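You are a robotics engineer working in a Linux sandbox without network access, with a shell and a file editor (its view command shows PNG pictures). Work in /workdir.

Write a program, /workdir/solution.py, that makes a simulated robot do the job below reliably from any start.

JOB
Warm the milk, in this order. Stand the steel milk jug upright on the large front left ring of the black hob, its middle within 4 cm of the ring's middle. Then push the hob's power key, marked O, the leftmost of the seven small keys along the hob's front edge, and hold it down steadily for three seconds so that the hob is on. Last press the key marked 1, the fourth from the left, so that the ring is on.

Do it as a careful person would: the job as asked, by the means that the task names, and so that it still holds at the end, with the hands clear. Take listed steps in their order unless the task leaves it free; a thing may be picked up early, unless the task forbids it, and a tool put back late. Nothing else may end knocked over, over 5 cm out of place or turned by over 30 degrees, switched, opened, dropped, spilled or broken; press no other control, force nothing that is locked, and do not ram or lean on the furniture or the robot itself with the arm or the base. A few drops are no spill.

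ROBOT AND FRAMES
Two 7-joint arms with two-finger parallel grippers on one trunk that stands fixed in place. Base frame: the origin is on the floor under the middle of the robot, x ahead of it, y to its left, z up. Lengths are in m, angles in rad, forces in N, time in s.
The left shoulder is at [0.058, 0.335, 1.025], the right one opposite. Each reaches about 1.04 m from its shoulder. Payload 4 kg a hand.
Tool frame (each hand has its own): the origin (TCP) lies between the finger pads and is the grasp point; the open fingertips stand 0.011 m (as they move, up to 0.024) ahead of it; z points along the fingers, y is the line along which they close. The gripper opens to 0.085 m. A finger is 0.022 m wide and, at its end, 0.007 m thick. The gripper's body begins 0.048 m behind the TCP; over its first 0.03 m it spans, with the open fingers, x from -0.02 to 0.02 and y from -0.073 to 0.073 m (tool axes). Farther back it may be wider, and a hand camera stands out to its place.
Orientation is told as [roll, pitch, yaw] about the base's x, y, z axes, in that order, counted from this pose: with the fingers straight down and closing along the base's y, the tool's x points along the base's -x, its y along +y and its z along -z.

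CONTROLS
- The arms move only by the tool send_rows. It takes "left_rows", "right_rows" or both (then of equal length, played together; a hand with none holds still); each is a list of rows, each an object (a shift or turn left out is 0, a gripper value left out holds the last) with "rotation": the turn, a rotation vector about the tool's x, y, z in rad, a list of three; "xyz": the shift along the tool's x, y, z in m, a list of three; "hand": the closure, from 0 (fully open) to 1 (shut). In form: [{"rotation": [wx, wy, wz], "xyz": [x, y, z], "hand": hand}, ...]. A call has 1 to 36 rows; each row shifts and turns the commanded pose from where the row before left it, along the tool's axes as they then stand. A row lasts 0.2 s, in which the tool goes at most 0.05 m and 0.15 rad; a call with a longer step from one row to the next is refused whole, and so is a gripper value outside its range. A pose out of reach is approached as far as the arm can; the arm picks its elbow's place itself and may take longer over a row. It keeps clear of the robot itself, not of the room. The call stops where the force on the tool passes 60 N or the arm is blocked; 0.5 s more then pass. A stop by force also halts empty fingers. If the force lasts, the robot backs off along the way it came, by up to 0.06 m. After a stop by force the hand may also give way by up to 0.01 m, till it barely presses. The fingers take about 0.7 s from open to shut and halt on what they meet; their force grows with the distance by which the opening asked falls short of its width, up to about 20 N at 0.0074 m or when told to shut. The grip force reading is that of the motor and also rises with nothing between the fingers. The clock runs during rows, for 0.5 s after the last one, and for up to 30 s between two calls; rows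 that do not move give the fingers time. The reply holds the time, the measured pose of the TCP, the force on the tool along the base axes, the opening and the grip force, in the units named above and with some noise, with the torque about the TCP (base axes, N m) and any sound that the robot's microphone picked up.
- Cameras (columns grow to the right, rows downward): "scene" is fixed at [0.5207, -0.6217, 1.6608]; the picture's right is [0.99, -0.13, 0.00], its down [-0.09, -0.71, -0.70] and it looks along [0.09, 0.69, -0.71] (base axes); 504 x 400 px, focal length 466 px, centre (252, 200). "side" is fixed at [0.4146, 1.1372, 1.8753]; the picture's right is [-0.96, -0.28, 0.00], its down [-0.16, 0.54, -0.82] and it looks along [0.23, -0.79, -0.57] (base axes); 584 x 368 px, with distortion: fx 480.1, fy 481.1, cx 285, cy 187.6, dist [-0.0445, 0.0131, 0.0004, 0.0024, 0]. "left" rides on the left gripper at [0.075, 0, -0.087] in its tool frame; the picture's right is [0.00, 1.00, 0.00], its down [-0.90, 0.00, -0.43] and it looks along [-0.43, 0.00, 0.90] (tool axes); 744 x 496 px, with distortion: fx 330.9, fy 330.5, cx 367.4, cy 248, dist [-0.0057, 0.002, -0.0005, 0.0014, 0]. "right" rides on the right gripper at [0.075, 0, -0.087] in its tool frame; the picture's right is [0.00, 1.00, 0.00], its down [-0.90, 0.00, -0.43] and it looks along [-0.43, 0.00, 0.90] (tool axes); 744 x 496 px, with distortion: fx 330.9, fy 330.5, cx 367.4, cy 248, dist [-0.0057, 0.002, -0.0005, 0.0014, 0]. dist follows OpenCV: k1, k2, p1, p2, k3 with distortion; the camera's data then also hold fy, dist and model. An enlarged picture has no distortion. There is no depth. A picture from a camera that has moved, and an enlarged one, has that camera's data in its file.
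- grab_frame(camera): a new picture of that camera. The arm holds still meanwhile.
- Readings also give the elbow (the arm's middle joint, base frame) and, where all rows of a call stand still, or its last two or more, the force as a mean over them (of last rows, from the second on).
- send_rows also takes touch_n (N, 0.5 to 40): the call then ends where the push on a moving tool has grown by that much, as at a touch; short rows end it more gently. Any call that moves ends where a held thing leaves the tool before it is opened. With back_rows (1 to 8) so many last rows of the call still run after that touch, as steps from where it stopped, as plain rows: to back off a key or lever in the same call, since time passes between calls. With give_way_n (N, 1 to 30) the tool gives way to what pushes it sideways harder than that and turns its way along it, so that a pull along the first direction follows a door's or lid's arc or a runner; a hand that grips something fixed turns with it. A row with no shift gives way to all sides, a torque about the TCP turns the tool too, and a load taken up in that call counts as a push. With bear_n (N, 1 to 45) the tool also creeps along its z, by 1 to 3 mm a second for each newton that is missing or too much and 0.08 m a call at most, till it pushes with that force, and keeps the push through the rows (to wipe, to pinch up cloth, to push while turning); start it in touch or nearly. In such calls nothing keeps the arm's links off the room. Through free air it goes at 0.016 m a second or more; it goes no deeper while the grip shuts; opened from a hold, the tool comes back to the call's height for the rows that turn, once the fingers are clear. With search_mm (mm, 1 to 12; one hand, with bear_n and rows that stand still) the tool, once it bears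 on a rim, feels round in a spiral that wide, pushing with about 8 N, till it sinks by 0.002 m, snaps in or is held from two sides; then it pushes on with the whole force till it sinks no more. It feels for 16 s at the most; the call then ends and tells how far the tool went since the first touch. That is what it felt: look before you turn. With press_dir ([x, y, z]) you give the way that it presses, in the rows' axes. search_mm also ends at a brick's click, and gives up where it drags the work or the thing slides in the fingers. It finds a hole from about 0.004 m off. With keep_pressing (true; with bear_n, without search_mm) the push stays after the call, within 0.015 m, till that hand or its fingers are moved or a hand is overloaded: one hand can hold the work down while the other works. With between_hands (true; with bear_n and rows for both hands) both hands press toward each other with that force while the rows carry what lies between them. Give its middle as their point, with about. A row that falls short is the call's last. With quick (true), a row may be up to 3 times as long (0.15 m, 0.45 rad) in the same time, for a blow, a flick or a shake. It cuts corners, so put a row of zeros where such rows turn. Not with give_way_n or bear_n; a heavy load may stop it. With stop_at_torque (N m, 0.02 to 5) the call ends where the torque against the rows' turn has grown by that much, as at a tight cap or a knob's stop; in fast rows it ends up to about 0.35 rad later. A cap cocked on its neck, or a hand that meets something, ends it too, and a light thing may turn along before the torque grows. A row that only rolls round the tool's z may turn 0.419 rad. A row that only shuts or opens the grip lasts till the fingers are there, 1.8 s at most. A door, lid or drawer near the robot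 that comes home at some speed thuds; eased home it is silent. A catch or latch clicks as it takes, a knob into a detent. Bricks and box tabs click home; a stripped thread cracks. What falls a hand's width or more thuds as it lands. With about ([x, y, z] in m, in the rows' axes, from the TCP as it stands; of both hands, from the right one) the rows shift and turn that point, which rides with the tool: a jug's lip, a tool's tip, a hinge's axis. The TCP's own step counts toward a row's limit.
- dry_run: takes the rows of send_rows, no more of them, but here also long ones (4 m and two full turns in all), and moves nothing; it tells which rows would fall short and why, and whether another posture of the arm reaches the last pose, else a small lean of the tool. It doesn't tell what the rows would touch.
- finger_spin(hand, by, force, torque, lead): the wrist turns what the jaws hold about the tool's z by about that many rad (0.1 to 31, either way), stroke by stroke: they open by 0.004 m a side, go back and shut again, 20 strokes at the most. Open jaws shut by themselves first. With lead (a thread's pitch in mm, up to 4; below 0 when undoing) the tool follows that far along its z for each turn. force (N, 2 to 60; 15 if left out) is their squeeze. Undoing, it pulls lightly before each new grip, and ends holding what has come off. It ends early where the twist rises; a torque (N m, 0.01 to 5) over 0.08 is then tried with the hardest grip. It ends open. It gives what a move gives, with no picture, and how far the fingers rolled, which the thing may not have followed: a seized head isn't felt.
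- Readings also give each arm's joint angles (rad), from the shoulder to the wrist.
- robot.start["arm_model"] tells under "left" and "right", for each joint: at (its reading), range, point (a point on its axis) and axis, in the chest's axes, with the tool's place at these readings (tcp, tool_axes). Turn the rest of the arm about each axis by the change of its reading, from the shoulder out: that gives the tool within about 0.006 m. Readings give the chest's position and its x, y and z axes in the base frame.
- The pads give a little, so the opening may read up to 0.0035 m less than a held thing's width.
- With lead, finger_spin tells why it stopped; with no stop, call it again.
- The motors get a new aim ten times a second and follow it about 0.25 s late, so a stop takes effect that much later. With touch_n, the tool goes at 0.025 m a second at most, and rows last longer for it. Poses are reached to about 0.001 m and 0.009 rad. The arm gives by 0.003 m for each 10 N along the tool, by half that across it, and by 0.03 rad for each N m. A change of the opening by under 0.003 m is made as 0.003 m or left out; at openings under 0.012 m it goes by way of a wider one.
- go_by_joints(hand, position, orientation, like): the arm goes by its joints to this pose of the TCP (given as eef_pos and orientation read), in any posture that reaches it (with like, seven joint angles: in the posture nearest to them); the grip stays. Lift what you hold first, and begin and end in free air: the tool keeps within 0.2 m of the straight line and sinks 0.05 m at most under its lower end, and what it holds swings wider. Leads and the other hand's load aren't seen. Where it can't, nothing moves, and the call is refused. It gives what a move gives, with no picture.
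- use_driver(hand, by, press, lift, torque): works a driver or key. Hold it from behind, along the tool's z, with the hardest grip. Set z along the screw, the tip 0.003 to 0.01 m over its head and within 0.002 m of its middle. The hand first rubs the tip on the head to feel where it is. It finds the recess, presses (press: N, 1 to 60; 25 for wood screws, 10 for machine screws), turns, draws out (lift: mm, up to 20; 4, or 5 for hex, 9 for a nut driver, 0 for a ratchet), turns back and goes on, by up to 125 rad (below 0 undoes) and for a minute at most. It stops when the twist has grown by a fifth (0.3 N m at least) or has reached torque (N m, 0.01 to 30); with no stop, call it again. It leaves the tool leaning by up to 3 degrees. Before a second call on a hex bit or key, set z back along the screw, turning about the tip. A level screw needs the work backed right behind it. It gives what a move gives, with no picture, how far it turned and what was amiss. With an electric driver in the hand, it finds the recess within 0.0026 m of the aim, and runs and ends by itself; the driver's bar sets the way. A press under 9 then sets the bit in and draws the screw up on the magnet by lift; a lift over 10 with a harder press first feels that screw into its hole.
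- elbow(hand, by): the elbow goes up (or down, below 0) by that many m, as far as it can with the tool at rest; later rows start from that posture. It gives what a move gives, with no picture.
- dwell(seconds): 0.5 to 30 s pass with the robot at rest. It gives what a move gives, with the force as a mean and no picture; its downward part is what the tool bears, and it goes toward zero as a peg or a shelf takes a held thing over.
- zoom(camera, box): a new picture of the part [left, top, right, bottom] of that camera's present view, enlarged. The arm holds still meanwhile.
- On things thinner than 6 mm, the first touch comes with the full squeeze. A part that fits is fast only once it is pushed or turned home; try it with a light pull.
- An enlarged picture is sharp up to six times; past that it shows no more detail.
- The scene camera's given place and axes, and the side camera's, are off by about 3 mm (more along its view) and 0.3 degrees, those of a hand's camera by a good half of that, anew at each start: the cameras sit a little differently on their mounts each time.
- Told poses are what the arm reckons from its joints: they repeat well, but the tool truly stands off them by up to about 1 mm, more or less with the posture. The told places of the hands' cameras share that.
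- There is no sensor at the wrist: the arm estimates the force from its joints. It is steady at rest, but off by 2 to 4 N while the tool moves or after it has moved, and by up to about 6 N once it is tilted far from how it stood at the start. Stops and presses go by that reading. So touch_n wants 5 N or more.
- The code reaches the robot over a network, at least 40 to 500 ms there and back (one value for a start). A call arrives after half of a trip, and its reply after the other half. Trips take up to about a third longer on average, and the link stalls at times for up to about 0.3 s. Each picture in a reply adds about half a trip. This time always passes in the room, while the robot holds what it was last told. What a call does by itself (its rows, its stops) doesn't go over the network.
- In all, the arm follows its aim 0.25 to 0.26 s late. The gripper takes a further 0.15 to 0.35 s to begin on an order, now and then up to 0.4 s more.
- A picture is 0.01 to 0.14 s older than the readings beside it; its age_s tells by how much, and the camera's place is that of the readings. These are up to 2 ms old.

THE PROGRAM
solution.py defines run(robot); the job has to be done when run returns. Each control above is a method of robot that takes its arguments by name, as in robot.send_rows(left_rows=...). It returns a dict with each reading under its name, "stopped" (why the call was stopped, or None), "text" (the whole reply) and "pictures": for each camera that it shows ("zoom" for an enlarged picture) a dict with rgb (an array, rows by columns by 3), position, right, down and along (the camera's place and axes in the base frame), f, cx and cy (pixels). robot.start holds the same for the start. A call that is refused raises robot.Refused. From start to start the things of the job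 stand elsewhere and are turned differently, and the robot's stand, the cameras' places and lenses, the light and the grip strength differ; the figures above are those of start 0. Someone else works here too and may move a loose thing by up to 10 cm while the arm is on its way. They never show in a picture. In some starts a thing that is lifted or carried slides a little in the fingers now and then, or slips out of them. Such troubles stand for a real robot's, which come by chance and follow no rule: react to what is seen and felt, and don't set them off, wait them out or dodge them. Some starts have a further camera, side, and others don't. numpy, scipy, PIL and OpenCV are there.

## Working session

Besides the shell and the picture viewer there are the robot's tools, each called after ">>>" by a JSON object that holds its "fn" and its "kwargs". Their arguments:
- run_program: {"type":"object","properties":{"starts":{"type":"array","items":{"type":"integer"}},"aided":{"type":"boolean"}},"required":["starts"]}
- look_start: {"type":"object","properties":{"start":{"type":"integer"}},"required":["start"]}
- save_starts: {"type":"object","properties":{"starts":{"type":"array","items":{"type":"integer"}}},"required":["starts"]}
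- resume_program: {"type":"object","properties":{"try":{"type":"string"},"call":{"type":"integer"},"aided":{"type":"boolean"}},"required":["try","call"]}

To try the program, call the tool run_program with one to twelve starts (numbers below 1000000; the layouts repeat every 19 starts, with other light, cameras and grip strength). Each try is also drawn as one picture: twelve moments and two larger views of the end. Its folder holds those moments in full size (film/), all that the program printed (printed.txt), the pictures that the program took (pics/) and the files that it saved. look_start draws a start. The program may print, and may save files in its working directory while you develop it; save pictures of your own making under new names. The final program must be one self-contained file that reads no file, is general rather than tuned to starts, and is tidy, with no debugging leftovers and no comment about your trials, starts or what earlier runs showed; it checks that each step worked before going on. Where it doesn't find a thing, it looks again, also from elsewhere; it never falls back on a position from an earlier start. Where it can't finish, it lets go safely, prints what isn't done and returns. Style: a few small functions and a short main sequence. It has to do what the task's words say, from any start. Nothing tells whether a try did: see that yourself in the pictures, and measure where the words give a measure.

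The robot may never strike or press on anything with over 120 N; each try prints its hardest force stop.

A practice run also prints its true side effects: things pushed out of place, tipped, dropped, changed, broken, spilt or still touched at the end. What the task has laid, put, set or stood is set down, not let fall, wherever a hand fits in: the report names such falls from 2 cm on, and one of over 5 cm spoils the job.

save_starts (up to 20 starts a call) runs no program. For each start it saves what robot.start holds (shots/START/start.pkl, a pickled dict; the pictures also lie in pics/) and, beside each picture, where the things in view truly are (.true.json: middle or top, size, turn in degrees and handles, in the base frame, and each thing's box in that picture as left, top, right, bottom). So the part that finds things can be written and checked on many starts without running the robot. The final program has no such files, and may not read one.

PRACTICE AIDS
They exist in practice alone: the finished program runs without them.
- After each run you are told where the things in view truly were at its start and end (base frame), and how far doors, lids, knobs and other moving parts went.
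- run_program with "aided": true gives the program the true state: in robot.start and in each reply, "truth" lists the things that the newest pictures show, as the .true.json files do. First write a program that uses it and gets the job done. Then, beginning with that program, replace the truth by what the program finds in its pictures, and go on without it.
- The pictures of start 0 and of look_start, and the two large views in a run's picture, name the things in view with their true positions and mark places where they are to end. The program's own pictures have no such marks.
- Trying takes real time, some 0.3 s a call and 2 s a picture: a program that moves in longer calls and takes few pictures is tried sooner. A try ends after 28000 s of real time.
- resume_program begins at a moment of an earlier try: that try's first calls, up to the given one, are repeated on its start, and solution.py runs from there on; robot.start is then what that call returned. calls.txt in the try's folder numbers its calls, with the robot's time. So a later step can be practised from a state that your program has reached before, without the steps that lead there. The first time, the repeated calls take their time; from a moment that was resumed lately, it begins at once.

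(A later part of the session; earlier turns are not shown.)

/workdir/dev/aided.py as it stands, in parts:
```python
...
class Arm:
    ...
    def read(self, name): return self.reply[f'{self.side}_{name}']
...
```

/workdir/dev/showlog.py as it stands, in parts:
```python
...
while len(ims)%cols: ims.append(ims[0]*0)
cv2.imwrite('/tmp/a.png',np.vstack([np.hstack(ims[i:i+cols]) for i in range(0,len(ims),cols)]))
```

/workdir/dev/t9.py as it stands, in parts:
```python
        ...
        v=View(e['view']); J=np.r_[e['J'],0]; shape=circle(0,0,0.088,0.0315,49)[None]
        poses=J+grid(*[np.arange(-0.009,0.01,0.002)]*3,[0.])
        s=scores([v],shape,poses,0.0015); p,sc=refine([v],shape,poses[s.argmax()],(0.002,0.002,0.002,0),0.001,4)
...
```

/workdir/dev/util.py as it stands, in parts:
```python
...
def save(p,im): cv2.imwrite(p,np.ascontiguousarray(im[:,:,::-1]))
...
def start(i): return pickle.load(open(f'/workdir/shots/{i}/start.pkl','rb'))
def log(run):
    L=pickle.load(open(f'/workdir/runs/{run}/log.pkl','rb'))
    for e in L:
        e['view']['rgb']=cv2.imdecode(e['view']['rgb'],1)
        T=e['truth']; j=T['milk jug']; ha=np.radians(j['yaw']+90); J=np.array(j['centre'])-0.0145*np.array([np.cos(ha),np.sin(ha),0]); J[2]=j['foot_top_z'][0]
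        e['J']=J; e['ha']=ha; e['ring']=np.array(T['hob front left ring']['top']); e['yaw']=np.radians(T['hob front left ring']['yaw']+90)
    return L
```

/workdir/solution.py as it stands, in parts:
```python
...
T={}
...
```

```bash
mkdir -p /workdir/dev/keep; cp /workdir/solution.py /workdir/dev/keep/aided_solution.py; cat > /workdir/dev/sol.py <<'E'
"""Stands the milk jug on the hob's large front left ring, then switches on the hob and that ring.

Things are found by fitting their outlines to the edges in the pictures. A pose is (x, y, z, yaw)
in the base frame: for the hob, the middle of its large ring with yaw toward the wall; for the jug,
the middle of its foot with yaw toward its handle. Lengths are in m, angles in rad, forces in N.
"""
import itertools
from collections import namedtuple

import cv2
import numpy as np
from scipy.spatial.transform import Rotation

UP = np.array([0.0, 0.0, 1.0])

# The hand, in the tool frame. A box is (half width in x, least |y|, greatest |y|, front z).
FINGERS_DOWN = np.diag([-1.0, 1.0, -1.0])
WRIST_TO_TCP, WRIST_REACH = 0.31, 0.715
SHUT_FINGERTIP = np.array([-0.011, 0.0, 0.024])
OPEN_FINGER_SIDE = np.array([(0.011, 0.0448, -0.026), (0.011, 0.049, -0.026),
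                             (0.011, 0.049, 0.0085), (0.011, 0.0448, 0.0085)])
HAND_BOXES = np.array([(0.011, 0.036, 0.055, 0.014), (0.02, 0.03, 0.073, -0.028),
                       (0.02, 0.0, 0.073, -0.048), (0.04, 0.0, 0.073, -0.078)])

# The hob, from the middle of its large ring. A ring is (ahead, left, radius).
HOB_FRONT, HOB_BACK, HOB_LEFT, HOB_RIGHT, HOB_THICKNESS = -0.185, 0.335, 0.146, -0.441, 0.006
HOB_RINGS = [(0.0, 0.0, 0.105), (0.2, 0.0, 0.075), (-0.01, -0.295, 0.075), (0.19, -0.295, 0.09)]
POWER_KEY, RING_KEY, RING_DISPLAY = (-0.161, -0.0175, 0.0), (-0.161, -0.1575, 0.0), (-0.122, 0.0, 0.0)

# The jug, from the middle of its foot, with the middle line of its wire handle.
JUG_RADIUS, JUG_SHOULDER, RIM_RADIUS, JUG_HEIGHT, WIRE_RADIUS = 0.038, 0.053, 0.0315, 0.088, 0.004
HANDLE = np.array([(0.036, 0, 0.078), (0.043, 0, 0.077), (0.05, 0, 0.076), (0.057, 0, 0.075), (0.061, 0, 0.072),
                   (0.063, 0, 0.066), (0.063, 0, 0.056), (0.0625, 0, 0.046), (0.062, 0, 0.036),
                   (0.061, 0, 0.028), (0.056, 0, 0.022), (0.048, 0, 0.022), (0.04, 0, 0.022)])

Grasp = namedtuple("Grasp", "swing tilt height")


class Failure(Exception):
    """A step that could not be done."""


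# Geometry

def heading(angle):
    return np.stack([np.cos(angle), np.sin(angle), np.zeros_like(angle)], -1)


def bearing(start, end):
    way = end[..., :2] - start[..., :2]
    return np.arctan2(way[..., 1], way[..., 0])


def apart(one, other):
    return np.linalg.norm(one[..., :2] - other[..., :2], axis=-1)


def grid(*axes):
    return np.stack(np.meshgrid(*axes, indexing="ij"), -1).reshape(-1, len(axes))


def arc(middle, radius, start=0.0, end=2 * np.pi, count=49):
    return middle + radius * heading(np.linspace(start, end, count))


def placed(shape, poses):
    """The points of a shape in the base frame, for one pose or for each of many."""
    shape = np.asarray(shape)
    x, y, z, yaw = poses.T.reshape(4, *poses.shape[:-1], *[1] * (shape.ndim - 1))
    flat = (shape[..., 0] + 1j * shape[..., 1]) * np.exp(1j * yaw)
    return np.stack([flat.real + x, flat.imag + y, shape[..., 2] + z], -1)


def beyond_hob(hob, points):
    """How far points lie outside the hob's glass; below zero on it."""
    way = points[..., :3] - hob[:3]
    ahead, left = way @ heading(hob[3]), way @ heading(hob[3] + np.pi / 2)
    return np.max([HOB_FRONT - ahead, ahead - HOB_BACK, HOB_RIGHT - left, left - HOB_LEFT], 0)


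def tool_axes(azimuth, tilt):
    """Fingers leaning from straight down toward the azimuth, closing level, camera on top."""
    along, across = np.sin(tilt) * heading(azimuth) - np.cos(tilt) * UP, heading(azimuth - np.pi / 2)
    return np.column_stack([np.cross(across, along), across, along])


# Seeing

HOB_CORNERS = grid([HOB_FRONT, HOB_BACK], [HOB_LEFT, HOB_RIGHT], [0.0])
HOB_OUTLINE = np.array([arc((ahead, left, 0), radius) for ahead, left, radius in HOB_RINGS]
                       + [np.linspace(HOB_CORNERS[a], HOB_CORNERS[b], 49) for a, b in ((0, 1), (0, 2), (1, 3))])
RIM_OUTLINE = arc(JUG_HEIGHT * UP, RIM_RADIUS)[None]
JUG_FOOT = arc(0.001 * UP, JUG_RADIUS, -1.45, 1.45, 13)
JUG_OUTLINE = np.array([RIM_OUTLINE[0, first:first + 13] for first in (0, 12, 24, 36)] + [JUG_FOOT]
                       + [np.linspace(end, end + JUG_SHOULDER * UP, 13) for end in JUG_FOOT[[0, -1]]])
FINGERS_OUTLINE = np.array([np.linspace(OPEN_FINGER_SIDE[i - 1], OPEN_FINGER_SIDE[i], 13) * (1, side, 1)
                            for i in range(4) for side in (1, -1)])


class View:
    """A picture, freed of distortion, with the direction and strength of its edges."""

    def __init__(self, picture, correction=0.0):
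        lens = np.array([[picture["f"], 0, picture["cx"] - 0.5],
                         [0, picture.get("fy", picture["f"]), picture["cy"] - 0.5], [0, 0, 1]])
        self.position, self.focal = np.array(picture["position"]) + correction, picture["f"]
        self.matrix = lens @ np.array([picture["right"], picture["down"], picture["along"]])
        self.rgb = cv2.undistort(np.float32(picture["rgb"]), lens, np.float64(picture.get("dist", [0] * 5)))
        tone = cv2.GaussianBlur(np.sqrt(self.rgb + 4), (0, 0), 0.7)
        slope = cv2.Sobel(tone, -1, 1, 0, scale=1 / 8) + 1j * cv2.Sobel(tone, -1, 0, 1, scale=1 / 8)
        self.edges = np.dstack([(slope ** 2).real.mean(2), (slope ** 2).imag.mean(2), (abs(slope) ** 2).mean(2)])

    def pixels(self, points):
        seen = (points - self.position) @ self.matrix.T
        return np.float32(seen[..., :2] / np.maximum(seen[..., 2:], 1e-3))

    def sample(self, image, points):
        pixels = self.pixels(points)
        return cv2.remap(image, pixels.reshape(len(pixels), -1, 2), None, cv2.INTER_LINEAR).reshape(points.shape)

    def match(self, outline, poses, slack):
        """For each pose, how well edges within about the slack run along the outline: 1 at best."""
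        blur = slack * self.focal / np.linalg.norm(poses[:, :3].mean(0) - self.position)
        edges = cv2.GaussianBlur(self.edges, (0, 0), max(blur, 0.5))
        edges /= edges[..., 2:] + 0.015
        scores = []
        for part in np.array_split(poses, len(poses) // 4000 + 1):
            curves = placed(outline, part)
            step = np.diff(self.pixels(curves) @ (1, 1j))
            across = -(step / (abs(step) + 1e-9)) ** 2
            found = self.sample(edges, (curves[:, :, 1:] + curves[:, :, :-1]) / 2)
            scores.append((found[..., 0] * across.real + found[..., 1] * across.imag).mean((1, 2)))
        return np.concatenate(scores)


def fit(views, outline, pose, span):
    """The best pose within about the span of the given one, and its match."""
    for shrink in 0.55 ** np.arange(5):
        poses = pose + grid(*[np.linspace(-reach, reach, 7 if reach else 1) * shrink for reach in span])
        scores = sum(view.match(outline, poses, max(span[0] * shrink / 4, 0.001)) for view in views)
        pose = poses[scores.argmax()]
    return pose, scores.max()


def spot_hob(views):
    """Searches all that is in reach for the large ring, then turns the whole hob about it."""
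    poses = grid(np.arange(0.2, 1.15, 0.008), np.arange(-1.0, 1.0, 0.008), np.arange(0.83, 0.95, 0.012), [0.0])
    poses = poses[np.hypot(poses[:, 0], poses[:, 1]) < 1.15]
    scores = sum(view.match(HOB_OUTLINE[:1, ::2], poses, 0.003) for view in views)
    turns = grid([0], [0], [0], np.radians(np.arange(-90, 90, 1.5)))
    poses = (poses[np.argsort(-scores)[:60], None] + turns).reshape(-1, 4)
    scores = sum(view.match(HOB_OUTLINE, poses, 0.003) for view in views)
    return fit(views, HOB_OUTLINE, poses[scores.argmax()], (0.008, 0.008, 0.008, 0.03))


def spot_jug(views, hob, middle, radius):
    """The best place for an upright jug on the worktop or the hob within the radius, and its match."""
    feet = placed(grid(np.arange(-0.2, 0.2, 0.004), np.arange(-0.8, 0.8, 0.004), [0.0]), hob)
    feet = feet[apart(feet, middle) < radius]
    feet[beyond_hob(hob, feet) > 0, 2] -= HOB_THICKNESS
    scores = sum(view.match(JUG_OUTLINE, np.column_stack([feet, bearing(feet, view.position)]), 0.002)
                 for view in views)
    return feet[scores.argmax()], scores.max()
E
cd /workdir/dev; cat > t10.py <<'E'
from util import log,start,things
from sol import *
import os,sys,time
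np.set_printoptions(suppress=True,linewidth=200)
runs=sorted(r for r in os.listdir('../runs') if r[:3] in('006','007'))
def cal(pic,p,ax):
    q,s=fit([View(pic)],FINGERS_OUTLINE@ax.T,np.r_[p,0],(0.008,0.008,0.008,0)); return (p-q[:3])@ax,s
def V(e,c): return View(e['view'],e['pose'][1]@c[e['side']])
def prep(run):
    i=int(run.split('start')[1]); S=start(i); L=log(run); c={}; sc={}
    for side in('left','right'):
        ax=Rotation.from_euler('xyz',S[side+'_orientation']).as_matrix()@FINGERS_DOWN
        c[side],sc[side]=cal(S['pictures'][side],np.array(S[side+'_eef_pos']),ax)
    return S,L,c,sc
if __name__=='__main__':
  D=[];K=[]
  for run in runs:
    S,L,c,sc=prep(run); c2={e['side']:cal(e['view'],*e['pose']) for e in L[:2]}
    errs=[]
    for e in L[3:6]:
        J=np.r_[e['J'],0]; p,s=fit([V(e,c)],RIM_OUTLINE,J+[0.003,-0.003,0.002,0],(0.01,0.01,0.01,0)); errs.append((p-J)[:3]@e['pose'][1])
    D.append(errs)
    e=[e for e in L if e['label']=='hob'][0]; p0=np.r_[e['ring'],e['yaw']]; ks=[]
    for sh in (HOB_OUTLINE,HOB_OUTLINE[:4]):
        p,s=fit([V(e,c)],sh,p0+[0.004,-0.003,-0.004,0.01],(0.012,0.012,0.012,0.03))
        d=placed([POWER_KEY,RING_KEY],p)-placed([POWER_KEY,RING_KEY],p0); d=d.mean(0); ks+=[d@heading(p0[3])*1e3,d@heading(p0[3]+np.pi/2)*1e3,d[2]*1e3,s]
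    K.append(ks)
    print(run[4:],*[f"{(c[s]*1e3).round(1)} {sc[s]:.2f} d{((c2[s][0]-c[s])*1e3).round(1)} {c2[s][1]:.2f}" for s in c],np.round(ks,1))
  D=np.array(D)*1e3; print(D.mean(0).round(1),D.std(0).round(1)); print(np.mean(K,0).round(2),np.std(K,0).round(2),np.min(K,0).round(2))
E
python t10.py
```

```text
start11 [ 2.1 -0.2 -2.9] 0.73 d[ 0.9 -0.8 -0.7] 0.76 [ 2.5  2.2 -1. ] 0.69 d[-1.3 -2.1  0.2] 0.68 [ 1.6 -0.4  0.   0.9 -0.6  0.1  2.8  0.9]
start14 [-0.8  0.5  1.8] 0.75 d[-1.2  1.1 -0.4] 0.71 [ 1.5 -0.3 -4.6] 0.73 d[-3.2 -0.8  6.7] 0.66 [-2.1  4.3 -1.2  0.9 -1.3  5.2 -2.7  0.9]
start3 [-3.8  1.4  6.5] 0.66 d[ 3.9 -1.7 -5. ] 0.76 [-4.3  2.   4.7] 0.66 d[ 2.1 -6.  -0.9] 0.68 [ 1.5 -0.8 -8.   0.9  2.1 -0.6 -8.4  0.9]
start9 [-1.4 -1.3  2. ] 0.75 d[0.6 0.6 0.1] 0.75 [ 2.1 -0.8 -4.2] 0.60 d[ 0.7 -0.4  0.9] 0.74 [ 0.   0.4  0.   0.9  1.2 -2.2  0.5  0.9]
start1 [ 1.9  0.5 -1.5] 0.74 d[-4.   4.3  5.7] 0.63 [-4.5  1.4  4.3] 0.74 d[ 1.1 -0.1  0.8] 0.73 [-1.1  1.6 -0.8  0.9 -1.1  3.5 -1.9  0.9]
start10 [-3.1 -4.1  6.5] 0.70 d[ 2.1  3.1 -6.2] 0.74 [1.  0.2 1.4] 0.73 d[-6.  -1.7  4.1] 0.69 [ 2.2  3.2  1.4  0.9  3.5  2.  -1.9  0.9]
start12 [-0.5 -1.3  3.8] 0.70 d[ 1.  -0.4  0.2] 0.77 [-0.6  2.  -0.6] 0.69 d[-2.9 -4.6  4.9] 0.66 [-0.2 -0.3  0.9  0.9 -0.2  0.1  0.5  0.9]
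start13 [-1.8 -5.2  3.1] 0.59 d[ 2.5  3.7 -6.8] 0.74 [-2.7  0.2  4.3] 0.62 d[-0.4 -4.4 -0.7] 0.66 [ 2.  -0.6 -7.3  0.9  1.9  0.4 -8.3  0.9]
start15 [-3.4 -5.1  4.9] 0.61 d[ 3.4  2.1 -5.2] 0.70 [-0.9  3.4  4.5] 0.67 d[-1.2 -6.2 -1.2] 0.64 [ 3.3 -3.2 -4.9  0.9  2.7 -1.4 -6.   0.9]
start16 [ 0.5 -0.4 -0.1] 0.74 d[ 0.3  1.  -0.2] 0.73 [-5.7 -2.9  6.2] 0.61 d[1.4 0.4 0. ] 0.67 [ -1.8   4.9  -8.3   0.9  -0.4   3.9 -10.5   0.9]
start17 [ 3.4  1.1 -2.5] 0.75 d[-9.9  6.8  9.5] 0.52 [ 3.2  0.9 -0.3] 0.72 d[-2.5  5.   5.8] 0.50 [-1.6  3.1 -0.6  0.9 -0.7  3.5  1.4  0.9]
start4 [-1.8 -4.1  4.2] 0.64 d[ 4.   4.2 -5.2] 0.69 [-1.6 -0.   2.6] 0.68 d[-3.  -2.6  6. ] 0.61 [-2.4  1.5 -1.5  0.9 -2.1  0.8 -3.7  0.9]
start5 [-1.2  4.5  7.6] 0.63 d[-3.9  1.2  0.7] 0.57 [-2.   3.6  3.9] 0.65 d[-0.8 -4.3 -0.7] 0.61 [ 2.7 -0.9 -5.1  0.9  3.2 -2.6 -4.5  0.9]
start6 [-1.8  2.7  2.5] 0.61 d[ 2.9 -1.3 -5.2] 0.72 [-3.1  4.2  4.9] 0.62 d[ 0.3 -4.5 -1.6] 0.63 [ 2.9 -1.3 -7.   0.9  2.1 -1.9 -7.1  0.9]
start7 [-2.7  3.8  5.5] 0.63 d[ 3.4 -3.8 -4.5] 0.75 [-1.6 -2.9  7.1] 0.61 d[-1.4  0.4 -1.1] 0.66 [ 3.   3.2 -5.   0.9  1.6  5.4 -7.8  0.9]
start8 [-2.8 -0.1  1.8] 0.76 d[ 0.6 -0.   1.3] 0.70 [-8.3 -0.6 10.9] 0.64 d[ 4.8 -5.  -3.8] 0.64 [ -0.3  -1.7 -13.3   0.9   1.1  -0.8 -15.5   0.9]
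[[-1.3 -0.2  2.8]
 [-0.8 -0.3  2.3]
 [-0.4 -0.3  1.2]] [[2.2 2.7 3.5]
 [2.2 2.7 3.4]
 [2.3 2.6 3.3]]
[ 0.61  0.82 -3.8   0.89  0.8   0.97 -4.56  0.91] [1.95 2.29 4.06 0.01 1.68 2.55 4.75 0.01] [ -2.42  -3.22 -13.29   0.87  -2.12  -2.55 -15.46   0.89]
```

```bash
cd /workdir/dev; python - <<'E'
s=open('sol.py').read()
a=s.index('def fit('); b=s.index('def spot_hob')
s=s[:a]+'''def fit(views, outline, pose, span, step, turns=(0.0,)):
    """The best pose within about the span of the given one, and its match, by ever finer steps."""
    shifts = np.arange(-span, span + step / 2, step)
    for shrink in (1, 0.5, 0.25, 0.1):
        poses = pose + shrink * grid(shifts, shifts, shifts, turns)
        scores = sum(view.match(outline, poses, step * max(0.7 * shrink, 0.35)) for view in views)
        pose = poses[scores.argmax()]
    return pose, scores.max()


def fit_hob(views, pose):
    return fit(views, HOB_OUTLINE, pose, 0.012, 0.004, np.linspace(-0.03, 0.03, 5))


'''+s[b:]
s=s.replace("fit(views, HOB_OUTLINE, poses[scores.argmax()], (0.008, 0.008, 0.008, 0.03))","fit_hob(views, poses[scores.argmax()])")
open('sol.py','w').write(s)
s=open('t10.py').read()
s=s.replace("(0.008,0.008,0.008,0)","0.008,0.001").replace("(0.01,0.01,0.01,0)","0.01,0.002").replace("(0.012,0.012,0.012,0.03)","0.012,0.004,np.linspace(-0.03, 0.03, 5)")
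open('t10.py','w').write(s)
E
time python t10.py
```

```text
start11 [ 2.1 -0.3 -3.4] 0.87 d[ 0.9 -0.6 -0.1] 0.89 [ 2.3  2.1 -0.8] 0.81 d[-0.8 -2.  -0. ] 0.83 [ 1.6 -0.7  0.   0.9 -0.3  0.4  2.2  0.9]
start14 [-0.8  0.4  1.8] 0.91 d[-0.6  1.3 -0.6] 0.89 [ 1.5 -0.4 -4.5] 0.90 d[0.5 2.5 0.7] 0.87 [-2.3  4.4 -0.2  0.9 -1.4  5.2 -2.4  0.9]
start3 [ 0.2 -1.9  1.5] 0.92 d[ 0.2  1.6 -0.1] 0.92 [-0.  -1.6 -1.3] 0.89 d[1.7 0.5 0.3] 0.91 [-0.8  2.4 -0.6  0.9 -0.2  2.7 -0.8  0.9]
start9 [-1.4 -1.3  1.7] 0.88 d[0.7 0.6 0.4] 0.89 [ 1.9 -0.9 -4.2] 0.75 d[ 1.2 -0.3  0.6] 0.91 [ 0.1  0.3 -0.4  0.9  0.8 -2.1  0.4  0.9]
start1 [ 2.1  0.5 -1.4] 0.91 d[ 0.1  1.  -0.1] 0.91 [-4.3  1.3  4.3] 0.91 d[1.5 0.1 0.3] 0.91 [-1.3  1.8 -0.2  0.9 -1.1  3.6 -1.4  0.9]
start10 [ 0.5 -0.5  0.7] 0.91 d[-1.  -0.3 -0.6] 0.91 [1.4 0.1 1.2] 0.91 d[-2.   1.7 -1. ] 0.87 [2.1 2.8 2.  0.9 2.4 1.2 1.8 0.9]
start12 [-0.4 -1.4  3.7] 0.90 d[ 1.1 -0.4  0.3] 0.91 [-0.1  1.8 -1. ] 0.90 d[ 0.7 -1.3  0.2] 0.87 [-0.2 -0.2  1.   0.9  0.   0.3  0.6  0.9]
start13 [ 2.1 -2.1 -2.8] 0.87 d[-1.2  0.8 -0.9] 0.89 [ 0.7 -3.4 -1.8] 0.91 d[-0.1  2.2  0. ] 0.88 [-0.4  2.  -0.4  0.9 -0.5  4.2 -0.8  0.9]
start15 [ 0.1 -2.1 -0.8] 0.89 d[ 0.3 -0.8  0.3] 0.88 [ 3.1  0.3 -1.1] 0.88 d[-1.1 -0.1 -0.3] 0.87 [ 1.2 -0.4  2.   0.9  0.4  1.6  1.   0.9]
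start16 [ 0.8 -0.4 -0.3] 0.93 d[ 0.5  0.9 -0.3] 0.92 [-1.9  0.7  0.2] 0.90 d[ 1.6 -0.   0.6] 0.88 [-1.4  0.6 -1.   0.9 -1.2 -0.6 -2.   0.9]
start17 [ 3.3  0.9 -2.5] 0.91 d[-1.   0.9 -0.1] 0.80 [ 3.1  1.  -0.3] 0.91 d[ 0.7  1.1 -0.1] 0.66 [-1.5  3.2 -1.   0.9 -1.3  3.6  1.6  0.9]
start4 [ 2.4 -0.9 -1.4] 0.91 d[ 0.1  1.1 -0.1] 0.87 [-1.5 -0.   2.5] 0.87 d[0.8 0.5 1. ] 0.85 [-2.4  1.8 -1.6  0.9 -2.2  1.6 -2.2  0.9]
start5 [2.3 1.1 2.1] 0.85 d[-1.3  0.  -1. ] 0.90 [ 2.1  0.4 -1.9] 0.91 d[-0.8  1.8 -0.3] 0.88 [1.2 2.  2.  0.9 0.9 1.4 2.4 0.9]
start6 [ 2.4 -0.3 -2.4] 0.86 d[-0.8  1.6 -0.3] 0.90 [ 0.6  0.9 -1.5] 0.90 d[ 0.4  1.9 -0.2] 0.86 [ 0.3  2.   0.6  0.9 -0.5  0.8  0.   0.9]
start7 [1.4 0.7 0.6] 0.85 d[-0.2 -0.8  0.1] 0.92 [2.8 0.6 1.2] 0.91 d[-1.6 -0.2 -0.3] 0.91 [0.9 0.8 0.  0.9 1.  2.  0.6 0.9]
start8 [-2.8 -0.2  1.8] 0.92 d[1.1 0.2 0.7] 0.89 [-1.  -0.7  1.4] 0.90 d[ 1.4 -2.   0.7] 0.82 [-1.8 -1.8 -1.6  0.9 -0.1 -1.2 -3.6  0.9]
[[ 0.6 -0.4  0.4]
 [ 1.5 -0.3 -0.7]
 [ 1.7 -0.4 -1.7]] [[1.9 1.2 1.9]
 [1.6 1.2 1.1]
 [1.6 1.1 1. ]]
[-0.3   1.32  0.04  0.89 -0.2   1.55 -0.16  0.91] [1.38 1.58 1.15 0.01 1.11 1.93 1.74 0.01] [-2.38 -1.8  -1.6   0.87 -2.18 -2.1  -3.6   0.89]
real	0m29.657s
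user	0m29.015s
sys	0m2.148s
```

```bash
cd /workdir/dev; sed -i 's/(0.011, 0.0448, -0.026), (0.011, 0.049, -0.026)/(0.01, 0.0448, -0.026), (0.01, 0.049, -0.026)/; s/(0.011, 0.049, 0.0085), (0.011, 0.0448, 0.0085)/(0.01, 0.049, 0.0085), (0.01, 0.0448, 0.0085)/' sol.py; cat > t11.py <<'E'
from t10 import *
import sol
n=np.gradient(HANDLE,axis=0); n=np.cross(n,[0,1,0]); n/=np.linalg.norm(n,axis=1,keepdims=True)
H4=np.array([HANDLE+0.004*d for d in (n,-n,[[0,1,0]]*np.ones((13,1)),[[0,-1,0]]*np.ones((13,1)))])
A=np.radians(np.arange(0,360,3.))
def tube(v,foot):
    out=[]
    for a in A:
        p=np.r_[foot,a]; line=placed(HANDLE,p)
        side=np.cross(np.gradient(line,axis=0),line-v.position); side*=0.004/np.linalg.norm(side,axis=-1,keepdims=True)
        out.append(np.stack([line+side,line-side]))
    return out
for run in runs:
    S,L,c,sc=prep(run); e=L[0]; hob=np.r_[e['ring'],e['yaw']]+[0.001,-0.001,0.001,0]; J=e['J']
    fixed={k:View(S['pictures'][k]) for k in('scene','side')}; hands=[V(e,c) for e in L[:2]]
    out=[]
    for vs in ([fixed['scene']]+hands,list(fixed.values())+hands,hands):
        f,s=spot_jug(vs,hob,hob,1.0); out.append(f'{apart(f,J)*1e3:.0f}:{s:.2f}')
    print(run[4:],'survey',*out)
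    for e in L:
        if e['label'] not in('overview','check'): continue
        v=V(e,c); J=e['J']; f,s=spot_jug([v],hob,J,0.25)
        feet=placed(grid(np.arange(-0.2,0.2,0.004),np.arange(-0.8,0.8,0.004),[0.0]),hob); feet=feet[(apart(feet,J)<0.25)&(apart(feet,J)>0.03)]; feet[beyond_hob(hob,feet)>0,2]-=0.006
        false=v.match(JUG_OUTLINE,np.c_[feet,bearing(feet,v.position)],0.002).max()
        p,s2=fit([v],JUG_OUTLINE,np.r_[f,bearing(f,v.position)],0.004,0.002)
        da=np.degrees((A-e['ha']+np.pi)%(2*np.pi)-np.pi); out=[]
        poses=np.c_[np.tile(p[:3],(len(A),1)),A]
        for sh,sl in ((HANDLE[None],0.002),(H4,0.0005),(H4,0.001)):
            hs=v.match(sh,poses,sl); k=hs.argmax(); out.append(f'{da[k]:.0f} {hs[abs(da)<10].max():.2f}/{hs[abs(da)>25].max():.2f}'+('!' if abs(da[k])>10 else ' '))
        cam=np.degrees((e['ha']-bearing(J,v.position)+np.pi)%(2*np.pi)-np.pi)
        print('   ',e['label'][:2],((f-J)*1e3).round(),f'{s:.2f}/{false:.2f}',((p[:3]-J)*1e3).round(),f'rel {cam:.0f} |',' | '.join(out))
E
time python t11.py
```

```text
start11 survey 4:1.30 4:2.05 4:0.82
    ov [-3. -3.  1.] 0.72/0.48 [-0. -2. -3.] rel 46 | -2 0.70/0.07  | 1 0.64/0.07  | 1 0.66/0.05 
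    ov [-4. -1.  1.] 0.73/0.47 [ 1. -2. -4.] rel 36 | 6 0.68/0.08  | 3 0.56/0.05  | 3 0.58/0.05 
    ov [-3.  0.  1.] 0.74/0.52 [-1. -0. -2.] rel 26 | -1 0.64/0.51  | -1 0.57/0.47  | -1 0.60/0.47 
    ch [ 1. -1.  1.] 0.68/0.45 [-2. -1.  2.] rel 18 | 4 0.62/0.12  | -2 0.55/0.09  | -2 0.57/0.08 
start14 survey 4:1.34 4:1.98 3:0.74
    ov [3. 1. 1.] 0.71/0.42 [ 2.  1. -2.] rel 13 | -3 0.53/0.07  | 0 0.45/0.08  | 0 0.48/0.07 
    ch [ 1. -0.  1.] 0.66/0.46 [-0.  2.  4.] rel 14 | -4 0.70/0.14  | -4 0.51/0.09  | -4 0.54/0.08 
start3 survey 2:1.49 2:2.26 2:0.80
    ov [-2. -0.  1.] 0.74/0.51 [ 2. -1. -5.] rel -70 | -5 0.83/0.11  | -2 0.76/0.09  | -2 0.78/0.09 
    ch [-1.  3.  1.] 0.78/0.41 [-0.  1. -0.] rel -119 | 3 0.54/0.13  | -3 0.43/0.10  | -3 0.42/0.09 
start9 survey 6:1.19 4:1.76 5:0.73
    ov [-5. -1.  1.] 0.78/0.41 [-1. -1. -4.] rel -110 | -1 0.74/0.18  | -1 0.76/0.12  | -1 0.75/0.13 
    ch [-4. -1.  1.] 0.75/0.40 [-1. -1. -2.] rel -119 | 4 0.63/0.18  | -2 0.58/0.14  | -2 0.56/0.12 
start1 survey 5:1.46 5:2.19 8:0.79
    ov [-0.  3.  1.] 0.80/0.48 [ 1.  3. -4.] rel 118 | 1 0.59/0.09  | 1 0.64/0.08  | 1 0.63/0.07 
    ov [0. 6. 1.] 0.73/0.50 [ 2.  2. -6.] rel 122 | 3 0.51/0.13  | 3 0.56/0.12  | 3 0.55/0.11 
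    ch [0. 3. 1.] 0.77/0.41 [-0.  3.  2.] rel 125 | 4 0.32/0.12  | 1 0.43/0.09  | 1 0.40/0.07 
start10 survey 3:1.51 3:2.23 3:0.76
    ov [-2. -3.  1.] 0.79/0.36 [ 1. -2. -4.] rel -118 | -6 0.62/0.07  | -3 0.64/0.09  | -3 0.63/0.08 
    ch [-3. -1.  1.] 0.78/0.40 [-1. -0.  0.] rel -121 | 4 0.54/0.03  | -2 0.52/0.06  | -2 0.50/0.05 
start12 survey 5:1.39 3:2.08 4:0.73
    ov [-4. -1.  1.] 0.69/0.59 [-0. -1. -5.] rel 50 | 3 0.69/0.31  | 0 0.63/0.19  | 0 0.66/0.20 
    ch [-3.  0.  1.] 0.73/0.45 [-3.  1.  2.] rel 20 | 5 0.66/0.10  | -1 0.54/0.10  | -1 0.57/0.09 
start13 survey 1:1.46 1:2.17 1:0.78
    ov [-1. -0.  1.] 0.76/0.31 [ 1.  1. -1.] rel 30 | 4 0.67/0.13  | -2 0.56/0.10  | -2 0.59/0.10 
    ch [ 1. -0.  1.] 0.72/0.47 [-2.  2.  4.] rel 23 | 3 0.60/0.07  | 0 0.47/0.08  | -3 0.49/0.06 
start15 survey 6:1.43 6:2.14 4:0.78
    ov [-4. -0.  1.] 0.75/0.54 [ 0. -0. -5.] rel 120 | 1 0.61/0.09  | 1 0.60/0.08  | 1 0.60/0.06 
    ov [-5.  2.  1.] 0.74/0.40 [-0. -1. -3.] rel 140 | -1 0.43/0.14  | -1 0.34/0.08  | -1 0.36/0.08 
    ov [-4.  1.  1.] 0.78/0.39 [-0. -1. -3.] rel 129 | -1 0.52/0.14  | -1 0.50/0.08  | -1 0.49/0.09 
    ch [-3.  3.  1.] 0.71/0.38 [-2. -0.  0.] rel 129 | -5 0.25/0.16  | -2 0.32/0.10  | -2 0.31/0.09 
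start16 survey 8:1.14 3:1.80 5:0.79
    ov [-1. -0.  1.] 0.76/0.35 [ 1.  1. -4.] rel 15 | -3 0.61/0.14  | 0 0.47/0.07  | 0 0.49/0.06 
    ov [-2.  3.  1.] 0.72/0.57 [-1.  2. -0.] rel 17 | -3 0.78/0.33  | 0 0.66/0.24  | 0 0.68/0.26 
    ch [-3.  3.  1.] 0.79/0.47 [-0.  2. -1.] rel 18 | -5 0.66/0.10  | -2 0.53/0.03  | -2 0.59/0.02 
start17 survey 6:1.43 6:2.15 6:0.72
    ov [-1.  3.  1.] 0.73/0.31 [-2.  2.  2.] rel -173 | -102 0.12/0.27! | -99 0.01/0.11! | -99 0.02/0.11!
    ch [1. 0. 1.] 0.68/0.33 [1. 2. 0.] rel -168 | -112 -0.02/0.05! | 74 0.05/0.06! | 74 0.03/0.05!
start4 survey 5:1.53 5:1.96 5:0.82
    ov [-0.  2.  1.] 0.79/0.36 [-2.  1.  0.] rel 22 | 2 0.63/0.15  | -1 0.55/0.07  | -1 0.56/0.08 
    ch [-0.  3.  1.] 0.75/0.50 [-2.  3.  4.] rel 17 | -3 0.63/0.06  | 0 0.54/0.07  | 0 0.57/0.05 
start5 survey 4:1.32 4:2.03 0:0.76
    ov [-0.  0.  1.] 0.78/0.38 [ 2.  0. -3.] rel 8 | -4 0.48/0.15  | -1 0.41/0.12  | -1 0.43/0.11 
    ch [-0. -0.  1.] 0.73/0.47 [ 0. -0.  1.] rel 12 | -6 0.76/0.10  | 0 0.54/0.06  | -3 0.56/0.03 
start6 survey 4:1.20 4:1.89 0:0.66
    ov [-0.  0.  1.] 0.70/0.46 [ 4.  1. -6.] rel -79 | -4 0.78/0.09  | -1 0.79/0.10  | -1 0.78/0.09 
    ch [ 1. -1.  1.] 0.68/0.42 [ 1.  1. -0.] rel -119 | 5 0.55/0.05  | -1 0.57/0.10  | -1 0.53/0.10 
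start7 survey 1:1.44 1:2.22 1:0.83
    ov [-0.  1.  1.] 0.79/0.42 [ 0. -0.  0.] rel -22 | -2 0.65/0.13  | 1 0.51/0.13  | 1 0.54/0.12 
    ch [ 1. -0.  1.] 0.76/0.49 [0. 0. 1.] rel -21 | -3 0.64/0.15  | 0 0.59/0.06  | 0 0.60/0.04 
start8 survey 2:1.33 2:1.95 5:0.77
    ov [-5.  3.  1.] 0.79/0.47 [-1.  1. -3.] rel 157 | 121 0.03/0.20! | 124 0.09/0.10! | 124 0.07/0.09!
    ch [-4.  3.  1.] 0.75/0.38 [-1.  1. -1.] rel 159 | 63 0.06/0.12! | -66 0.06/0.09! | -66 0.04/0.07!
real	1m16.945s
user	1m15.097s
sys	0m5.798s
```

```bash
cd /workdir/dev; cat > t12.py <<'E'
from t10 import *
ims=[]
for run in runs[:16]:
    S,L,c,sc=prep(run); e=L[2]; hob=np.r_[e['ring'],e['yaw']]; J=e['J']; v=V(e,c)
    us=np.arange(0.25,-0.27,-0.004); vs=np.arange(0.7,-0.1,-0.004)
    pts=placed(grid(us,vs,[-0.006]).reshape(len(us),len(vs),3),hob)
    rgb=v.sample(v.rgb,pts); en=np.sqrt(v.sample(cv2.GaussianBlur(v.edges,(0,0),1.5),pts)[...,2])
    col=np.log(rgb+10); off=beyond_hob(hob,pts)>0.01
    med=np.median(col[off&(rgb.sum(2)>0)&(apart(pts,J)<0.2)],0); d=col-med
    ch=np.linalg.norm(d-d.mean(2,keepdims=True),axis=2)*3+abs(d.mean(2))*0.7
    g=lambda a:np.repeat(np.clip(a*255,0,255)[...,None],3,2)
    ims.append(np.hstack([rgb,g(en/0.6),g(ch)]).astype(np.uint8))
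from util import save
save('/tmp/a.png',np.vstack([np.hstack(ims[i:i+3]) for i in range(0,15,3)]))
E
python t12.py
```

```text
(no output)
```

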